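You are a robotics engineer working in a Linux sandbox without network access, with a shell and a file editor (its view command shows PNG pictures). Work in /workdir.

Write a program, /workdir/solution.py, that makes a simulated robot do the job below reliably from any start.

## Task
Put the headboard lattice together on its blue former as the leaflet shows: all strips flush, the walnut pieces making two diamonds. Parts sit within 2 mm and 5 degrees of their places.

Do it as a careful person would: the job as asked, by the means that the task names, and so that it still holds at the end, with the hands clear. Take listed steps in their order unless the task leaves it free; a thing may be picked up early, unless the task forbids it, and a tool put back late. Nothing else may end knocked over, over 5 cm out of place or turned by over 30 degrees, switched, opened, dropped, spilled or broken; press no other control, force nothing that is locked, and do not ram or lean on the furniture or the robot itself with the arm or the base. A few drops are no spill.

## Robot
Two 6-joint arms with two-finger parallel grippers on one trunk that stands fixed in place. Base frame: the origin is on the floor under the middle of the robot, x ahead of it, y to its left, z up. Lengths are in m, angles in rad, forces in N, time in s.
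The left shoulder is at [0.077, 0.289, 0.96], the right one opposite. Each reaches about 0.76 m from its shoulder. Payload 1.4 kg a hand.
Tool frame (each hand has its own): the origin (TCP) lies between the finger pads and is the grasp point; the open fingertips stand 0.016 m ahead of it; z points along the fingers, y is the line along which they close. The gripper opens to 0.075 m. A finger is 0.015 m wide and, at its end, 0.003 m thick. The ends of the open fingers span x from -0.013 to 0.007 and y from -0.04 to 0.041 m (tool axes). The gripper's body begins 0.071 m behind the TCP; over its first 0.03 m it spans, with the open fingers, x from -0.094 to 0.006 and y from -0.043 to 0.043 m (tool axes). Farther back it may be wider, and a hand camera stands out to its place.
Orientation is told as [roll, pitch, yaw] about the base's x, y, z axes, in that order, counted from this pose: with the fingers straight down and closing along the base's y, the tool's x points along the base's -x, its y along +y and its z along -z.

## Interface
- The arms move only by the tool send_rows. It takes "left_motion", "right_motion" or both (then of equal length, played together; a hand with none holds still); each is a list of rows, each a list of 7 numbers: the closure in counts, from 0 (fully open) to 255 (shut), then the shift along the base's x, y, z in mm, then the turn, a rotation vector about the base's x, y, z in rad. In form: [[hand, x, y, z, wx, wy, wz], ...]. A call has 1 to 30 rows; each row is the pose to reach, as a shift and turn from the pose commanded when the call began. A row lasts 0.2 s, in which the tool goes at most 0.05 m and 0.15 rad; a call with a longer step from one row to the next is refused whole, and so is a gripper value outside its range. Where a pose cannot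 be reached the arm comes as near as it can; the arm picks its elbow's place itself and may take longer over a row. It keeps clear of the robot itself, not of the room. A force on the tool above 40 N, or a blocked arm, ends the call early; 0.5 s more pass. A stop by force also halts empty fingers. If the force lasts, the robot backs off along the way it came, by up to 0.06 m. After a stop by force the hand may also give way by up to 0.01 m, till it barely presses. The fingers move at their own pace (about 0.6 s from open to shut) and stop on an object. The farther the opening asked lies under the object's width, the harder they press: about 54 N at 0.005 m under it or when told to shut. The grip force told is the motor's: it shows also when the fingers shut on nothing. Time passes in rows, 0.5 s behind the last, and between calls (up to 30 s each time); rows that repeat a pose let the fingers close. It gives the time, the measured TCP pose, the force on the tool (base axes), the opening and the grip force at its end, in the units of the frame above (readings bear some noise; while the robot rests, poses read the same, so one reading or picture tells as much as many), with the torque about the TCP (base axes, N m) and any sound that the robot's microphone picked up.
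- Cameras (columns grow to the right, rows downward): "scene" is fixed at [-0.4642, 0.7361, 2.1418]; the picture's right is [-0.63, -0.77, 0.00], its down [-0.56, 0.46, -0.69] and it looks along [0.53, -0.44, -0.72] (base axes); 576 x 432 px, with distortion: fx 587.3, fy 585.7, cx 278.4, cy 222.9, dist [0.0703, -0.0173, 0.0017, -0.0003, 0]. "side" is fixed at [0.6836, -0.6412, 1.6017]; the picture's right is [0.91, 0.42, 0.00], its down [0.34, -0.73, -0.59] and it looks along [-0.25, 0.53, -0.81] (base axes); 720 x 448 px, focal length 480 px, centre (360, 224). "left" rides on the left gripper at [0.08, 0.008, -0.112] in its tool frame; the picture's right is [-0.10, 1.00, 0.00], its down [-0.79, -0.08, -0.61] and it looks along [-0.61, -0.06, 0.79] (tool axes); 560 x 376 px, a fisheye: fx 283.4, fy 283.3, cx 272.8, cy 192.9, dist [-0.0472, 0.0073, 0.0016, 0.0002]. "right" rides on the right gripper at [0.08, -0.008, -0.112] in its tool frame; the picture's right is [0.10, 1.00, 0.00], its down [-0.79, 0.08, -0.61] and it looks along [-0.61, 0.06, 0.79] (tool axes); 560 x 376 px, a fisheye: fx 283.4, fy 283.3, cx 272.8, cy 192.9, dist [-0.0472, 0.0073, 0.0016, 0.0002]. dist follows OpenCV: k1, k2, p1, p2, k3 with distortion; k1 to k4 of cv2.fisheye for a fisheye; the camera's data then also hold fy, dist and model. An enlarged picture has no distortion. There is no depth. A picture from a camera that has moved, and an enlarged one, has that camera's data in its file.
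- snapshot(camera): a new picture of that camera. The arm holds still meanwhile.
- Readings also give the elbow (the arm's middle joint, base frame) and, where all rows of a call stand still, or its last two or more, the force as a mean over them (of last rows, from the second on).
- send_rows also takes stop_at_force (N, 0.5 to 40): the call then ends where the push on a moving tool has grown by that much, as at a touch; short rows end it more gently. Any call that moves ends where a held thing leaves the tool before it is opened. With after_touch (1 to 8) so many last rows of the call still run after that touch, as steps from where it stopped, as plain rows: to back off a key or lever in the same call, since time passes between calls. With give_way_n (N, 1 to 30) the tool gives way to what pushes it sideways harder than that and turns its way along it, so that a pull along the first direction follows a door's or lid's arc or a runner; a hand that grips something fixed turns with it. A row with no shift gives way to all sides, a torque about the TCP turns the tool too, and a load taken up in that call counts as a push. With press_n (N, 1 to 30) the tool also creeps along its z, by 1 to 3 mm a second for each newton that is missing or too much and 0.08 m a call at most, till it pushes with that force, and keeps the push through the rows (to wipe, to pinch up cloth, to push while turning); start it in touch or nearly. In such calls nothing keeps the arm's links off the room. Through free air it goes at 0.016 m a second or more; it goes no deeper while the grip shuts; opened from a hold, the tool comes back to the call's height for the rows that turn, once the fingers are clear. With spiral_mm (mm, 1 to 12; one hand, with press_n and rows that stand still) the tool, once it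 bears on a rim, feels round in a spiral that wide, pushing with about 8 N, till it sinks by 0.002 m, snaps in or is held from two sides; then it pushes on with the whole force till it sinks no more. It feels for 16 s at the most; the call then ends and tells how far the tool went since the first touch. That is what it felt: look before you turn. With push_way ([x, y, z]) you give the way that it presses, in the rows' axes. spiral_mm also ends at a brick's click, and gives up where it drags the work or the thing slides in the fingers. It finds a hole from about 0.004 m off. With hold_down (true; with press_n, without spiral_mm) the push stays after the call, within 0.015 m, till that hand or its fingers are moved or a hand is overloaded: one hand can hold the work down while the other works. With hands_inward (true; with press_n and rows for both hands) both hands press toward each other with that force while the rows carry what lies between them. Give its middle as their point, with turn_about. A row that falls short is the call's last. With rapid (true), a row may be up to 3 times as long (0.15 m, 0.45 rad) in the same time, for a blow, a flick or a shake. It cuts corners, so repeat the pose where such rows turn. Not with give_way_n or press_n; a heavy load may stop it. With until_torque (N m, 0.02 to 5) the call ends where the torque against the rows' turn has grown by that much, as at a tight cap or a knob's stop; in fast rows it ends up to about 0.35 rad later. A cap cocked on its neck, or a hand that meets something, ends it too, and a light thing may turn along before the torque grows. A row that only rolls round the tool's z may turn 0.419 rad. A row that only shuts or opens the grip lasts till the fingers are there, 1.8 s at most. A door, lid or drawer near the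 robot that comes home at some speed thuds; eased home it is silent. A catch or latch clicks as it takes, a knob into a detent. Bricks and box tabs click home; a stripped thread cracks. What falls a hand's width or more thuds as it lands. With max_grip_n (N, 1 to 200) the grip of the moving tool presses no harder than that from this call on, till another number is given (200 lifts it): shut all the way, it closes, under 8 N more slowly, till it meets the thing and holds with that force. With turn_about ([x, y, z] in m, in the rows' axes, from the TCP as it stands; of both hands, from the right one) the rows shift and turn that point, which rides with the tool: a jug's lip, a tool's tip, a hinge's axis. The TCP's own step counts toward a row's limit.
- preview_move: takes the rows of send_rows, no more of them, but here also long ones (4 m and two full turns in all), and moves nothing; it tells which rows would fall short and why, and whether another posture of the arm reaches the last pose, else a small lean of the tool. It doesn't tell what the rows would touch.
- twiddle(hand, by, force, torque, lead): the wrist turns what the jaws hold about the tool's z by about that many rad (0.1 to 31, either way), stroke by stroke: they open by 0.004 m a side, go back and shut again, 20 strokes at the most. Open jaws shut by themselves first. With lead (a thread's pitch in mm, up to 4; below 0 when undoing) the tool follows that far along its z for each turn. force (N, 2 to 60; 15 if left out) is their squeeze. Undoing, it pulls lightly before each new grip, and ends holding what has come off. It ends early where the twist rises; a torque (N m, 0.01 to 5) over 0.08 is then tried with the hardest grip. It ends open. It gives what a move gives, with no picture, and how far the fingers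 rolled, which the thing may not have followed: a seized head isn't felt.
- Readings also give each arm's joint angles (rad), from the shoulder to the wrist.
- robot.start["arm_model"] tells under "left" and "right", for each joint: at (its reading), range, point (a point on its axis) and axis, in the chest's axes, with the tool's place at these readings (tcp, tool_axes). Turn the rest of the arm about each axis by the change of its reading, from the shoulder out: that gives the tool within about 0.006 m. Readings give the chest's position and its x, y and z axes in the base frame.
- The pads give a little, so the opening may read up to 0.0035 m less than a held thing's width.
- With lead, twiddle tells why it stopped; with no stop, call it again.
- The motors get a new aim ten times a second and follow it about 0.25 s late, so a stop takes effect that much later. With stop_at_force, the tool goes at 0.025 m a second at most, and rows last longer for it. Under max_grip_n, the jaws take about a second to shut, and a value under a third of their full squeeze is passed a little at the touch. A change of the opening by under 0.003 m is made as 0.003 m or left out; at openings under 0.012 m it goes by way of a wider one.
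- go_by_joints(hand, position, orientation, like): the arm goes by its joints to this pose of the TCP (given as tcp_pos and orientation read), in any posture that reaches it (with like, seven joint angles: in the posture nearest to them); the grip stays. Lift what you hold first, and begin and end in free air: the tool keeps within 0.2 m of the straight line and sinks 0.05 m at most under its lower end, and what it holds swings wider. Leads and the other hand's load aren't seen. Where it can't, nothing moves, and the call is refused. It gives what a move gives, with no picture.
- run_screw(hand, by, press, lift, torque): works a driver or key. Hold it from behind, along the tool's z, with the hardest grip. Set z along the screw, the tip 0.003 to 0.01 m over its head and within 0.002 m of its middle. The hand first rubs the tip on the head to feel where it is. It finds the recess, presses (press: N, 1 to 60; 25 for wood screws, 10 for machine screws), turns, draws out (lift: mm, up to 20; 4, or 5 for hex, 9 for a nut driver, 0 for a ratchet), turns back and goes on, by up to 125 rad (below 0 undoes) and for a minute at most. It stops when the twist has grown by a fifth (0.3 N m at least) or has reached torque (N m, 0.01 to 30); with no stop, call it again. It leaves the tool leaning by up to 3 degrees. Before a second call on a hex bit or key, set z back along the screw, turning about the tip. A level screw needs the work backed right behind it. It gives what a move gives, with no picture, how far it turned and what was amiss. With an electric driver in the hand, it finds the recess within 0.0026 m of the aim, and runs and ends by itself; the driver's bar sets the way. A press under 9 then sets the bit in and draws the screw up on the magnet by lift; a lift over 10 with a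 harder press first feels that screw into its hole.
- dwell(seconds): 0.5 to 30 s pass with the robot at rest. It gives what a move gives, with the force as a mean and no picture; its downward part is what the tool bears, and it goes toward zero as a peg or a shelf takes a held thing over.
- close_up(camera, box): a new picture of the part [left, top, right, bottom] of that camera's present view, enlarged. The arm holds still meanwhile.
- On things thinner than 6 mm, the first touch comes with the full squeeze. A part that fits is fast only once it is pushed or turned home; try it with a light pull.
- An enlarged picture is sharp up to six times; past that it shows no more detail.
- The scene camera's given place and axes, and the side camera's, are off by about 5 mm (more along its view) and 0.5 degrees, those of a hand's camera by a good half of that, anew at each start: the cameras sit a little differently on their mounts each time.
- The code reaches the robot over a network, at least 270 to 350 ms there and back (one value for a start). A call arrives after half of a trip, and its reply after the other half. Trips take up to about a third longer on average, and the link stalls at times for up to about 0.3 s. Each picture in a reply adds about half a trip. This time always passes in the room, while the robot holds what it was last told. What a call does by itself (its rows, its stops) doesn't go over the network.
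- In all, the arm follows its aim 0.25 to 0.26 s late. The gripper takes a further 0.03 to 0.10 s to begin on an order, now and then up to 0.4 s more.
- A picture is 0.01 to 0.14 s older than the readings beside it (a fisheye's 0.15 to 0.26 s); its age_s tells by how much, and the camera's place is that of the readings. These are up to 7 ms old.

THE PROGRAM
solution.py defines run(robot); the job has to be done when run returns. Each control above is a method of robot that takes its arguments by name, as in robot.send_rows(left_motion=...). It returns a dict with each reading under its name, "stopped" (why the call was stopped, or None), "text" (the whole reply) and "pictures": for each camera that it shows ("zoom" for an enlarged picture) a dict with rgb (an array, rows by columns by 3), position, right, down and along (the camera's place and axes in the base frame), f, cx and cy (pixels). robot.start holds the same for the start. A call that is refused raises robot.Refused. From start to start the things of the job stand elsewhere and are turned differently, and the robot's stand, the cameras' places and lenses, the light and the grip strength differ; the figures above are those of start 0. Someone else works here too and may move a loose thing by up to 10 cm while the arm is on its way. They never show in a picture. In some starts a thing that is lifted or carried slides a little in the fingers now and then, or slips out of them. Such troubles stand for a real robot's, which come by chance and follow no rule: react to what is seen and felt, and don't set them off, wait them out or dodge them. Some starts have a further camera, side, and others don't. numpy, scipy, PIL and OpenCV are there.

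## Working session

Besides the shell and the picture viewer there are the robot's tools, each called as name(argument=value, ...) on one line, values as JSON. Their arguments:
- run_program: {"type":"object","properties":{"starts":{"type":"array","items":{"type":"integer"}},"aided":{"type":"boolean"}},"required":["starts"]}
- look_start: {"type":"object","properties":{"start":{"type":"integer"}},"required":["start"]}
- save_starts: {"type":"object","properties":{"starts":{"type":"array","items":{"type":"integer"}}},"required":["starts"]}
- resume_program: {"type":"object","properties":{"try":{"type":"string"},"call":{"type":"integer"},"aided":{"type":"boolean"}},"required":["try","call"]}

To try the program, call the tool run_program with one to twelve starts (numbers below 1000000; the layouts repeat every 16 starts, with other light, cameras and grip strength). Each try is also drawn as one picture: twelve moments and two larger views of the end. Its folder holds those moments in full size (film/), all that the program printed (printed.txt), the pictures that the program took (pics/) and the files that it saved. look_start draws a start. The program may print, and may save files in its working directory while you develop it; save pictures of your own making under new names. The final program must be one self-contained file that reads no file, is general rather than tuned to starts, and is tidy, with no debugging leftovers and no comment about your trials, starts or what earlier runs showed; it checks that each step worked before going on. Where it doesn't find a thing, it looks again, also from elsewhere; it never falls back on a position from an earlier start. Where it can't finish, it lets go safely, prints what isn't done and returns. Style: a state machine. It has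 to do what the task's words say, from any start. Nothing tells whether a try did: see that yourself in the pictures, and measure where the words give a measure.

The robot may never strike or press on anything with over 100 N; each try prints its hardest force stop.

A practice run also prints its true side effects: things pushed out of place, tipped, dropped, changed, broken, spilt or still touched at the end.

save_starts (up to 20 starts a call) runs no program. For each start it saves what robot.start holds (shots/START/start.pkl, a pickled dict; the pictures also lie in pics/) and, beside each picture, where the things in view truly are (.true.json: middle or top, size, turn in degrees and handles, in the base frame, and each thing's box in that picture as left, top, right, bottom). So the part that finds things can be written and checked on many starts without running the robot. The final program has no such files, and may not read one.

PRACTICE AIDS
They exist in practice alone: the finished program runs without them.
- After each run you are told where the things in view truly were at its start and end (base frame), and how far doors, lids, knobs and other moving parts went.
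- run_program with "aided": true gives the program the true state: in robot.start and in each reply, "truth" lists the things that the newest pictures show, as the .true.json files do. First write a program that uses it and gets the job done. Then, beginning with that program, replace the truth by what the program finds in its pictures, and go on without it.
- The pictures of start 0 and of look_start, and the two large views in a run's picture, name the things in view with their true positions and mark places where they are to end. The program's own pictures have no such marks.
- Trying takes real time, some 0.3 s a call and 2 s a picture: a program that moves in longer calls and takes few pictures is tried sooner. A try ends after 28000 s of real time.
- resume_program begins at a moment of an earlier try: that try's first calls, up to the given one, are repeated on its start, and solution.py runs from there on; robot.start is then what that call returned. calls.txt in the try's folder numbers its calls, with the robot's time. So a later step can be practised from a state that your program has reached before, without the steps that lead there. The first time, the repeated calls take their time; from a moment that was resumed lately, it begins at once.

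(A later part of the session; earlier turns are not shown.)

```bash
cd /workdir && cat src/f_scene.py; cat dev/sol_full.py
```

```text
# ---------------------------------------------------------------- what is where

class Place:
    """Where a part belongs, in the former's frame, and the leaflet's step that puts it there."""

    def __init__(self, step, kind, x, y, yaw):
        self.step, self.kind = step, kind
        self.pose = level(np.array((x, y, HEIGHT / 2)) * MM, yaw * DEG)
        self.name = f"the {kind.name} at x {x}, y {y} mm of the former"


PLACES = ([Place(2, LONG, x, 0, 90) for x in (70, 0, -70)]
          + [Place(3, SHORT, 0, y, 0) for y in (0, 70, -70, 140, -140)]
          + [Place(step, DIAGONAL, 35 * row, y, 45 * row * slant) for step, row in ((4, -1), (5, 1))
             for y, slant in ((-105, 1), (-35, -1), (35, 1), (105, -1))])
PLATE = 25 * MM                           # from the board up to the former's plate
RIM = 3 * MM                              # of bare wood round the board's green


class Part:
    """A loose part, and how well it was seen."""

    gauged = False                        # whether its distance from the board's edge has been seen from close by

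    def __init__(self, kind, pose, quality=1.0):
        self.kind, self.pose, self.quality = kind, pose, quality
        self.credit = quality + 0.15 * (kind is LONG)

    @property
    def body(self):
        return self.kind.shape, self.pose

    @property
    def lying(self):
        return face_toward(self.pose[2]) % 2 == 1

    @property
    def corners(self):
        return apply(self.pose, self.kind.shape.corners)

    def covers(self, other):
        inside = np.abs(apply(inv(self.pose), other.pose[:3, 3])) < (self.kind.length / 3, 0.014, 0.02)
        return inside.all() and self.kind.stuff == other.kind.stuff


class Load:
    """A part in an arm's fingers; hold is the hand's pose in the part's frame."""

    def __init__(self, arm, kind, hold, width):
        self.arm, self.kind, self.hold, self.width = arm, kind, hold, width
        if kind is DIAGONAL and self.face == 2:
            self.hold = turn_about(X * np.pi) @ hold

    @property
    def face(self):
        """The side that is turned to the hand."""
        return face_toward(-self.hold[:, 2])

    @property
    def pose(self):
        return self.arm.pose @ inv(self.hold)

    @property
    def body(self):
        return self.kind.shape, self.pose

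    @property
    def held(self):
        return -4.5 * MM < self.arm.reading("gripper_width") - self.width < 2 * MM

    def check(self):
        if not self.held:
            raise Trouble(f"the {self.kind.name} is not in the fingers")


class Board:
    """The rectangle of the green board, as far as it has been seen."""

    def __init__(self, former):
        self.pose, self.half = shift(-Z * PLATE) @ former, np.array([0.095, 0.18])
        self.outline = apply(former, FORMER.corners)[:, :2].astype(np.float32)

    def see(self, picture, point):
        self.outline = cv2.convexHull(np.vstack([self.outline, spot_board(picture, point)], dtype=np.float32))[:, 0]
        middle, size, yaw = cv2.minAreaRect(self.outline)
        self.pose, self.half = level((*middle, self.pose[2, 3]), yaw * DEG), np.array(size) / 2 + RIM

    def align(self, picture, point):
        """Sets the nearest edge to where a close picture shows it, beside a point at the board's height."""
        outward, offsets = self.outward(point), point[:2] - spot_board(picture, point)
        distances = offsets[np.linalg.norm(offsets, axis=1) < 0.04] @ outward[:2]
        if len(distances):
            self.pose = shift(outward * (self.beyond(point) - distances.min() + RIM)) @ self.pose

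    def beyond(self, points):
        """How far points lie outside of the edge."""
        return (np.abs(apply(inv(self.pose), points)[..., :2]) - self.half).max(-1)

    def outward(self, point):
        """The direction out over the edge nearest to a point."""
        local = apply(inv(self.pose), point)[:2]
        axis = (np.abs(local) - self.half).argmax()
        return self.pose[:3, axis] * np.sign(local[axis])


class Scene:
    """The former, the places that are filled on it, and the loose parts that have been seen."""

    def __init__(self, former):
        self.former = self.home = former
        self.board = Board(former)
        self.filled, self.loose = [], []

    def empty(self):
        return [place for place in PLACES if place not in self.filled]

    def assembly(self, without=None):
        """The former and what is in place on it, in the former's frame."""
        return [(FORMER, np.eye(4))] + [(place.kind.shape, place.pose) for place in self.filled if place is not without]

    def bodies(self, former=None, without=None):
        former = self.former if former is None else former
        return [(shape, former @ at) for shape, at in self.assembly(without)]

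    def needed(self):
        return collections.Counter(place.kind for place in self.empty())

    def missing(self):
        """The kinds of the parts that are still needed but have not been seen well."""
        return self.needed() - collections.Counter(part.kind for part in self.loose if part.quality > 0.55)

    def supply(self, kind):
        """The best seen loose parts of a kind, no more than are needed."""
        return sorted((part for part in self.loose if part.kind is kind), key=lambda part: -part.quality)[:self.needed()[kind]]

    def fill(self, place):
        self.filled.append(place)
        self.loose = [part for part in self.loose if part.kind in self.needed()]

    def corners(self, place):
        return apply(self.former @ place.pose, place.kind.shape.corners)

    def on_former(self, pose):
        x, y, _ = np.abs(apply(inv(self.former), pose[:3, 3]))
        return x < 0.095 and y < 0.18

    def sunk(self, kind, pose):
        """Whether a part reaches down over the board's edge."""
        corners = apply(pose, kind.shape.corners)
        return bool(corners[:, 2].min() < self.board.pose[2, 3] - 4 * MM or self.board.beyond(pose[:3, 3]) > 0)

    def slid(self, way):
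        for part in self.loose:
            part.pose = shift(way * self.on_former(part.pose)) @ part.pose
        self.former = shift(way) @ self.former

    def free(self, kind, pose):
        """Whether there is room for a loose part at a pose, beside the former and what is in place."""
        axis = apply(inv(self.former) @ pose, np.outer(np.linspace(-0.5, 0.5, 31) * kind.length, X))
        taken = (np.abs(axis) < (0.09, 0.175, 1)).all(1) & (axis[:, 2] < 0)
        for place in self.filled:
            taken |= (np.abs(apply(inv(place.pose), axis)) < (place.kind.length / 2, 0.008, 0.009)).all(1)
        return taken.mean() < 0.35

    def note(self, new):
        """Enters a loose part, unless the same wood has been seen better."""
        rivals = [part for part in self.loose if part.covers(new) or new.covers(part)]
        if all(new.credit >= part.credit for part in rivals):
            self.loose = [part for part in self.loose if part not in rivals] + [new]

    def see_former(self, picture, others=()):
        """The former's pose as it shows in a picture."""
        for radius, doubt in ((10, 0.005), (30, 0.02), (45, 0.03)):
            guess = self.former if radius < 45 else spot_former(picture, self.former[2, 3])
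            if guess is not None:
                guess = min((guess @ turn for turn in END_FOR_END), key=lambda pose: apart(pose, self.former))
                fit = Fit(picture, self.assembly(), guess, (doubt, doubt, 0.004, 0.015, 0.015, 4 * doubt), others, radius)
                if fit.quality > 0.5 and fit.count > 60:
                    self.former = level((*fit.pose[:2, 3], self.former[2, 3]), yaw_of(fit.pose))
                    return fit.pose
        raise Trouble("the former is not where it was")

    def see_loose(self, picture, point, kinds):
        """Enters the parts that show around a point of the board, beside the former."""
        self.board.see(picture, point)
        for kind in kinds:
            for fit in find_parts(picture, kind, point, 0.3, self.bodies()):
                if not self.on_former(fit.pose) and self.free(kind, fit.pose):
                    self.note(Part(kind, fit.pose, fit.quality))

    def see_on_top(self, picture, kinds):
        """Enters the loose parts that show on the former, if that itself shows well enough."""
        with contextlib.suppress(Trouble):
            former = self.see_former(picture)
            for kind in kinds:
                for fit in find_parts(picture, kind, former[:3, 3], 0.25, self.bodies(former), (0, HEIGHT * MM)):
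                    pose = self.former @ inv(former) @ fit.pose
                    if self.on_former(pose) and self.free(kind, pose):
                        self.note(Part(kind, pose, fit.quality))

    def see_part(self, arm, kind, pose, others=()):
        """A loose part's pose from a close look, or None."""
        corners = apply(pose, kind.shape.corners)
        picture, known = arm.look(corners), [*self.bodies(), *others]
        fit = fit_loose(picture, kind, pose, known)
        if fit.quality < 0.8:
            guesses = [shift(rot(Z * yaw_of(pose)) @ (x, y, 0) * MM) @ pose for x in (-10, 0, 10) for y in (-9, 0, 9)]
            if self.on_former(pose) and not others:
                guesses += [pose @ turn_about(Y * rise * MM / end, X * end)
                            for rise in (10, 20) for end in (kind.length / 2, -kind.length / 2)]
            fit = max((fit_loose(picture, kind, guess, known) for guess in guesses),
                      key=lambda fit: fit.quality - 15 * max(0, abs(fit.pose[2, 3] - pose[2, 3]) - 6 * MM))
        if fit.quality < 0.7 and not others:
            foot = np.r_[fit.pose[:2, 3], corners[:, 2].min()]
            guesses = [level(foot + Z * height / 2, yaw_of(fit.pose)) @ roll for height, roll in kind.attitudes]
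            other = likeliest([fit_loose(picture, kind, guess, known) for guess in guesses])
            fit = other if other.quality > fit.quality + 0.12 else fit
        marks = end_marks(picture, kind, fit.pose, known)
        sure = fit.quality > 0.6 if np.isnan(marks).all() else fit.quality > 0.4 and (marks > 0.9 - fit.quality).any()
        return fit.pose if sure and self.free(kind, fit.pose) else None

    def see_hold(self, picture, load, former=None):
        """Finds out how a part sits in the fingers now."""
        group, hand, known = [(load.kind.shape, inv(load.hold))], load.arm.pose, self.bodies(former)
        fit = Fit(picture, group, hand, (2 * MM, 1 * MM, 2 * MM, 0.02, 0.02, 0.02), known, 6)
        for slips in (itertools.product((-4, 0, 4), (-3, 3), (0,)), itertools.product((-8, 0, 8), (0,), (-20, -8, 0, 8, 20))):
            if fit.quality < 0.75:
                guesses = [hand @ shift((x * MM, 0, z * MM)) @ turn_about(Y * turn * DEG) for x, z, turn in slips]
                slipped = max((Fit(picture, group, guess, (4 * MM, 1 * MM, 3 * MM, 0.02, 0.04, 0.02), known, 10)
                               for guess in guesses), key=lambda other: other.quality - 10 * apart(other.pose, hand))
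                fit = slipped if slipped.quality - 10 * apart(slipped.pose, hand) > fit.quality + 0.06 else fit
        if fit.quality > 0.4:
            load.hold = load.hold @ inv(fit.pose) @ hand

    def see_place(self, picture, former, place, within):
        """How high (mm) the two ends of a part stand over its place, or None if that does not show to within so much."""
        doubt = (0.5 * MM, 0.5 * MM, 8 * MM, 0.02, 8 * MM / place.kind.length, 0.5 * MM / place.kind.length)
        at, others = former @ place.pose, self.bodies(former, place)
        fits = [Fit(picture, [(place.kind.shape, np.eye(4))], at, doubt, others, radius) for radius in (4, 14)]
        fit = fits[int(fits[1].quality > fits[0].quality + 0.1)]
        if fit.quality < 0.5:
            return None
        ends = np.outer((1, -1), X * place.kind.length / 2)
        offsets = (apply(inv(at) @ fit.pose, ends) - ends) / MM
        levers = np.c_[[Z, Z], np.cross(ends, Z)]
        unsure = np.sqrt(np.diag(levers @ fit.spread @ levers.T)) / MM
        return offsets[:, 2] if np.abs(offsets[:, :2]).max() < 2 and unsure.max() < within else None

    def occupied(self, picture, former, place):
        """Whether a part's wood shows at its place, where the plate would show without it."""
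        points = np.outer(np.linspace(-0.4, 0.4, 40) * place.kind.length, X) + Z * HEIGHT / 2 * MM
        tone, stuff = picture.plan_view(apply(former @ place.pose, points)[None], self.bodies(former, place))
        chance = materials(tone[stuff == BLUE])
        return chance[:, BLUE].sum() <= 0.5 * len(chance)
import sys; sys.path.insert(0,'/workdir/dev')
from tap import *
@guard
def run(robot):
    count=[0]
    def halt(job,name,err):
        count[0]+=err is not None
        return count[0]>=7
    HALT[0]=halt
    core.Job(robot).run()
```

```bash
cd /workdir && awk 'length>120 {print FILENAME":"FNR": "length}' src/*.py | wc -l; awk 'length>120 {print FILENAME":"FNR": "$0}' src/*.py; cat dev/tap.py | head -120; cat ed.py
```

```text
36
src/c_vision.py:158:         tolerance = 1 if picture.lens.fisheye else np.clip(0.6 * MM * picture.lens.focal[0] / np.linalg.norm(start[:3, 3]), 1.5, 3)
src/c_vision.py:274:         points = np.array([[(side * (kind.length / 2 + along * MM), y * MM, z * MM) for y in (-2, 2) for z in (-8, 0, 8)]
src/c_vision.py:285:     """The fits of the whole parts of a kind, in whatever attitude, that lie around a point or on these levels above it."""
src/d_arm.py:115:         return joints if (np.abs(joints - self.limits.mean(1)) < np.diff(self.limits).ravel() / 2 - 0.04).all() else None
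src/d_arm.py:247:         """The hand's pose from which the camera sees a point this far off, along a ray of its own or past the fingertips."""
src/f_scene.py:136:         return sorted((part for part in self.loose if part.kind is kind), key=lambda part: -part.quality)[:self.needed()[kind]]
src/f_scene.py:179:                 fit = Fit(picture, self.assembly(), guess, (doubt, doubt, 0.004, 0.015, 0.015, 4 * doubt), others, radius)
src/f_scene.py:228:         for slips in (itertools.product((-4, 0, 4), (-3, 3), (0,)), itertools.product((-8, 0, 8), (0,), (-20, -8, 0, 8, 20))):
src/f_scene.py:238:         """How high (mm) the two ends of a part stand over its place, or None if that does not show to within so much."""
src/g_seat.py:24:         pose = shift((x, (ya + yb) / 2, (za + zb) / 2)) @ turn_about(slope, foot) @ turn_about(X * stance[5] * DEG, foot)
src/g_seat.py:62:         """Comes down to a stance in free air, ending on the way down so that the joints' friction is always the same."""
src/g_seat.py:78:         self.play((8, dict(zip(self.NAMES, np.r_[self.stance_at(self.arm.pose), np.zeros(5)]))), (12, dict(za=40, zb=40)))
src/g_seat.py:92:         """Moves that work the part along under a light push, harder where it sticks, and back once it is past its place."""
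src/g_seat.py:104:         rocking = [(5, dict(fx=side, fya=side / 2, fyb=side / 2, roll=side, fza=-2.5, fzb=-2.5)) for side in (-1.5, 1.5)]
src/g_seat.py:185:         path = [arm.pushing(moved(start, step * d / length), wrench * f) for d, f in np.linspace(stance, (distance, force), rows)]
src/h_plan.py:14: SLIDE = 34 * MM, 14 * MM                  # how far the finger that slides a part goes along the board's edge and away from it
src/h_plan.py:34:         top, self.width = (kind.width, HEIGHT * MM) if lying else (HEIGHT * MM, (PITCH - NOTCH) * MM if across else kind.width)
src/h_plan.py:58:     tilts = itertools.product(LEANS[4::2], np.outer((1, -1), skews).ravel()) if skewed else itertools.product(LEANS, (0,))
src/h_plan.py:164:             if room > 0.025 and board.beyond(apply(pose, kind.shape.corners)).max() < -0.005 and not scene.on_former(pose):
src/h_plan.py:230:                     cost, *way = self.fetching(part.kind, part.pose, lambda load, rest: self.routing(load, place, rest)[0],
src/h_plan.py:245:                 cost += sum(np.linalg.norm(gap(shift(way * share) @ part.pose, other.pose)[:3]) < part.kind.length * 0.75
src/h_plan.py:274:             yield lean / 60 - beyond / 50 + 10 * self.scene.board.beyond(middle + point), hand, -outward * (RAKE + beyond * MM)
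src/h_plan.py:281:         return cheapest((pose_cost(arm, former @ pose, WIDE, points) + posture_cost(arm, former @ shift(X * distance) @ pose), arm, pose)
src/i_job.py:12:          (-0.05, 0.38, 90), (-0.05, 0.22, 90), (-0.2, -0.15, 0), (-0.05, -0.22, 90), (0, -0.4, 90), (0, 0, 0), (-0.2, 0.15, 0),
src/i_job.py:13:          (-0.15, -0.33, 0), (0.05, -0.33, 0), (0.1, 0.3, 45), (-0.15, 0.33, 135), (0, -0.5, 90), (0, 0.48, 90), (0.15, 0, 0))
src/i_job.py:89:         """A picture from above a point, looking along a heading or against it, with the narrowed fingers out of the way."""
src/i_job.py:91:         for arm, back, turn, lean, nearer in itertools.product(self.arms, (0, 180), (0, -25, 25, -50, 50), (5, -10, 20, 35), (0, 0.06, 0.12)):
src/i_job.py:105:         """Ticks off the parts that a picture shows flush; tells how high the first one's ends stand, and if it is there."""
src/i_job.py:110:                           max(ends.mean(), 0.77 * ends.max()) > (PRESSED_FLUSH if self.tries[State.PRESS, place] else FLUSH)]
src/i_job.py:127:             if lying or gap(goal, arm.pose)[:3] @ pose[:3, :3] @ grasp.back < 4.5 * MM and apart(arm.pose, goal) < 8 * MM:
src/i_job.py:138:         load = Load(arm, kind, grasp.hold @ shift(miss[:3, 3] * (1, 0, 1)) @ turn_about(Y * rotvec(miss[:3, :3])), grasp.width)
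src/i_job.py:148:         if hand is not None and (face_toward(before[2]) != face_toward(pose[2]) or self.arm.strain(pose @ hand) == np.inf):
src/i_job.py:177:             calibration = calibration or Calibration(self.arms, level((*fit.pose[:2, 3], PLATE_HEIGHT), yaw_of(fit.pose)))
src/i_job.py:352:         self.load, self.unchecked, self.reviewed = None, [self.place] + self.unchecked * (self.tries[self.place] > 1), False
src/i_job.py:364:             picture = self.look_at(at[:3, 3], yaw_of(at) / DEG + turn, 0.2 + place.kind.length / 4, 22, scene.corners(place))
src/i_job.py:389:         cost, arm, pose = cheapest((posture_cost(arm, pose) + abs(lean) / 100, arm, pose) for arm in self.arms for lean in range(-10, 35, 5)
"""dev only: logs calls, fits and prints"""
import sys,pickle,time,copy,os,traceback,glob
os.environ['OMP_NUM_THREADS']='1'
import numpy as np, cv2, core
from core import MM,DEG,inv,gap
cv2.setNumThreads(1)
np.set_printoptions(precision=1,suppress=True,linewidth=200)
OUT=None
def say(*a):
    global OUT
    if OUT is None: OUT=open('out.txt','w',buffering=1)
    print(*a,file=OUT)
class Tap:
    def __init__(s,robot):
        s.r=robot; s.start=robot.start; s.Refused=robot.Refused; s.f=open('calls.pkl','wb'); s.dump('start',{},robot.start); s.truth=robot.start.get('truth')
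    def dump(s,name,kw,r):
        r=dict(r); r['n']=N[0]
        if name!='start' and r.get('pictures'): r['pictures']={c:{k:v for k,v in p.items() if k!='rgb'} for c,p in r['pictures'].items()}
        pickle.dump((name,kw,r),s.f); s.f.flush()
    def __getattr__(s,name):
        fn=getattr(s.r,name)
        def call(**kw):
            r=fn(**kw); N[0]+=1; s.dump(name,kw,r); CLOCK[0]=r.get('clock',CLOCK[0])
            if r.get('truth'): s.truth=r['truth']
            if r.get('stopped'): say('#%d'%N[0],'STOP',r['stopped'])
            for k in r:
                if 'out of reach' in k: say('#%d'%N[0],'REACH',r[k])
            return r
        return call
N=[0]; CLOCK=[0]; VERBOSE=[False]
NAME={id(core.FORMER):'former',id(core.LONG.shape):'long',id(core.SHORT.shape):'short',id(core.DIAGONAL.shape):'diag'}
LAST=[None]
_init=core.Fit.__init__
def init(self,picture,group,guess,doubt,others=(),radius=12):
    t=time.process_time(); _init(self,picture,group,guess,doubt,others,radius)
    d=core.gap(guess,self.pose); R=guess[:3,:3]; name=NAME.get(id(group[0][0]),'?'); LAST.append(self); del LAST[:-30]
    if VERBOSE[0]: say('#%d'%N[0],'fit',name,'q %.2f n %d'%(self.quality,self.count),'at',self.pose[:3,3]*1000,'d',R.T@d[:3]*1000,np.degrees(R.T@d[3:]),'%.2fs'%(time.process_time()-t))
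    if self.count:
        with open('fits.pkl','ab') as f: pickle.dump(dict(n=N[0],name=name,q=self.quality,uv=self.pixels.astype(np.float32),good=self.good.astype(np.float32),seen=self.seen,pose=self.pose,cam=picture.pose,hand=picture.hand[1]),f)
core.Fit.__init__=init
def guard(fn):
    def run(robot):
        try: fn(Tap(robot))
        except Halt: pass
        except BaseException: say(traceback.format_exc()); raise
    return run
class Halt(BaseException): pass
def objects():
    o={k:getattr(core,k) for k in ('LONG','SHORT','DIAGONAL','FORMER')}
    o.update({k+'.shape':getattr(core,k).shape for k in ('LONG','SHORT','DIAGONAL')}); o.update({'P%d'%i:p for i,p in enumerate(core.PLACES)}); return o
def save(job,state):
    ids={id(v):k for k,v in objects().items()}
    class P(pickle.Pickler):
        def persistent_id(self,o): return 'robot' if isinstance(o,Tap) else ids.get(id(o))
    for a in job.arms: a.readings.pop('pictures',None)
    os.makedirs('st',exist_ok=True)
    with open('st/%d_%s.pkl'%(N[0],state),'wb') as f: P(f).dump(job.__dict__)
def load(robot,run,n,state='*'):
    path=sorted(glob.glob('/workdir/runs/%s/st/%d_%s.pkl'%(run,n,state)),key=os.path.getmtime)[0]; o=objects()
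    class U(pickle.Unpickler):
        def find_class(self,m,n):
            if (m,n)==('core','State'): return lambda v: next((s for s in core.State if s.value==v),v)
            return super().find_class(m,n)
        def persistent_load(self,k): return robot if k=='robot' else o[k]
    job=core.Job.__new__(core.Job); job.__dict__.update(U(open(path,'rb')).load()); N[0]=n
    return job,core.State[path.split('/')[-1].split('_',1)[1][:-4].upper()]
def wrap(owner,name,fn):
    old=getattr(owner,name); setattr(owner,name,lambda *a,**k: fn(old,*a,**k))
def P3(p): return '[%.0f %.0f %.0f y%.0f up%.1f]'%(*p[:3,3]*1000,np.degrees(core.yaw_of(p)),p[2,2])
def six(A,B):
    D=inv(A)@B; return ' '.join('%.1f'%v for v in D[:3,3]*1000)+' | '+' '.join('%.1f'%v for v in np.degrees(core.rotvec(D[:3,:3])))
def find(old,picture,kind,*a):
    v=VERBOSE[0]; VERBOSE[0]=False; t=time.process_time(); r=old(picture,kind,*a); VERBOSE[0]=v
    say('#%d'%N[0],' found',kind.name,'%.1fs'%(time.process_time()-t),*[P3(f.pose)+'%.2f'%f.quality for f in r]); return r
wrap(core,'find_parts',find)
HALT=[lambda job,name,err: False]
def state(name):
    def fn(old,job):
        save(job,name); t=time.process_time()
        if HALT[0](job,name,None): raise Halt
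        if name not in('choose','route'): say('#%d'%N[0],name.upper(),job.arm.side,'t%.0f'%CLOCK[0],*([job.place.name[4:-17]] if name in('seat','lay_down') else []))
        try: r=old(job)
        except (core.Trouble,job.robot.Refused) as e:
            say('#%d'%N[0],'TROUBLE in',name,':',e)
            if HALT[0](job,name,e): save(job,'recover'); raise Halt
            raise
        if name=='choose' and r.name=='PICK':
            g=job.grasp.approach; say('#%d'%N[0],'CHOOSE %.1fs'%(time.process_time()-t),job.part.kind.name,P3(job.part.pose),'along %.0f dir'%(g[0,3]*1000),np.round(g[:3,2]*10)/10)
        if name in('calibrate','draw_near','push_back'): say('  former',P3(job.scene.former))
        return r
    wrap(core.Job,name,fn)
for s in core.State:
    if s.name!='END': state(s.name.lower())
def fm(v): return 'x%5.1f A%5.1f %5.1f B%5.1f %5.1f r%5.1f'%tuple(v[:6])
def play(old,s,*m):
    try: old(s,*m)
    finally:
        a=s.arm; R=(s.place@s.mirror)[:3,:3]
        say('#%-4d play '%N[0],fm(s.stance_at(a.pose)),' f %4.1f %4.1f %4.1f'%tuple(R.T@np.array(a.readings.get(a.side+'_mean force',(0,0,0)))))
wrap(core.Seating,'play',play)
def look(old,s):
    p,h=s.place,s.load.hold; old(s)
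    say('#%-4d look '%N[0],fm(s.stance_at(s.arm.pose)),' q %.2f %.2f'%(LAST[-3].quality,LAST[-2].quality),'dF',gap(p,s.place)[:3]/MM,'dH',six(h,s.load.hold))
wrap(core.Seating,'look',look)
def see_place(old,sc,pic,F,place,w):
    r=old(sc,pic,F,place,w)
    if w>1 or r is not None and r.max()>core.FLUSH: say('#%-4d place'%N[0],place.name[4:-17],r,'q %.2f %.2f'%(LAST[-2].quality,LAST[-1].quality))
    return r
wrap(core.Scene,'see_place',see_place)
def see_part(old,sc,arm,kind,pose,*a):
    del LAST[:]; r=old(sc,arm,kind,pose,*a); b=max(LAST,key=lambda f:f.quality); say('#%-4d part  q %.2f'%(N[0],b.quality),six(pose,b.pose if r is None else r),'' if r is not None else 'REJECTED'); return r
wrap(core.Scene,'see_part',see_part)
def take(old,job,arm,kind,grasp,*a):
    l=old(job,arm,kind,grasp,*a); say('#%-4d took  w %.1f'%(N[0],arm.reading('gripper_width')*1000),six(grasp.hold,l.hold)); return l
wrap(core.Job,'take',take)
_load=load
def load(*a,**k):
    job,st=_load(*a,**k); job.__dict__.setdefault('doubtful',set())
    for p in job.scene.loose: p.credit=p.quality+0.15*(p.kind is core.LONG)
    return job,st
import sys
def sub(f,old,new,count=1):
    p='/workdir/src/'+f+'.py'; s=open(p).read()
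    assert s.count(old)>=1,(f,old[:60])
    assert count!=1 or s.count(old)==1,('many',f,old[:60])
    open(p,'w').write(s.replace(old,new))
def between(f,start,end,new):
    p='/workdir/src/'+f+'.py'; s=open(p).read(); assert s.count(start)==1,(f,start,s.count(start))
    i=s.index(start); j=s.index(end,i+len(start)) if end else len(s)
    open(p,'w').write(s[:i]+new+s[j:])
```

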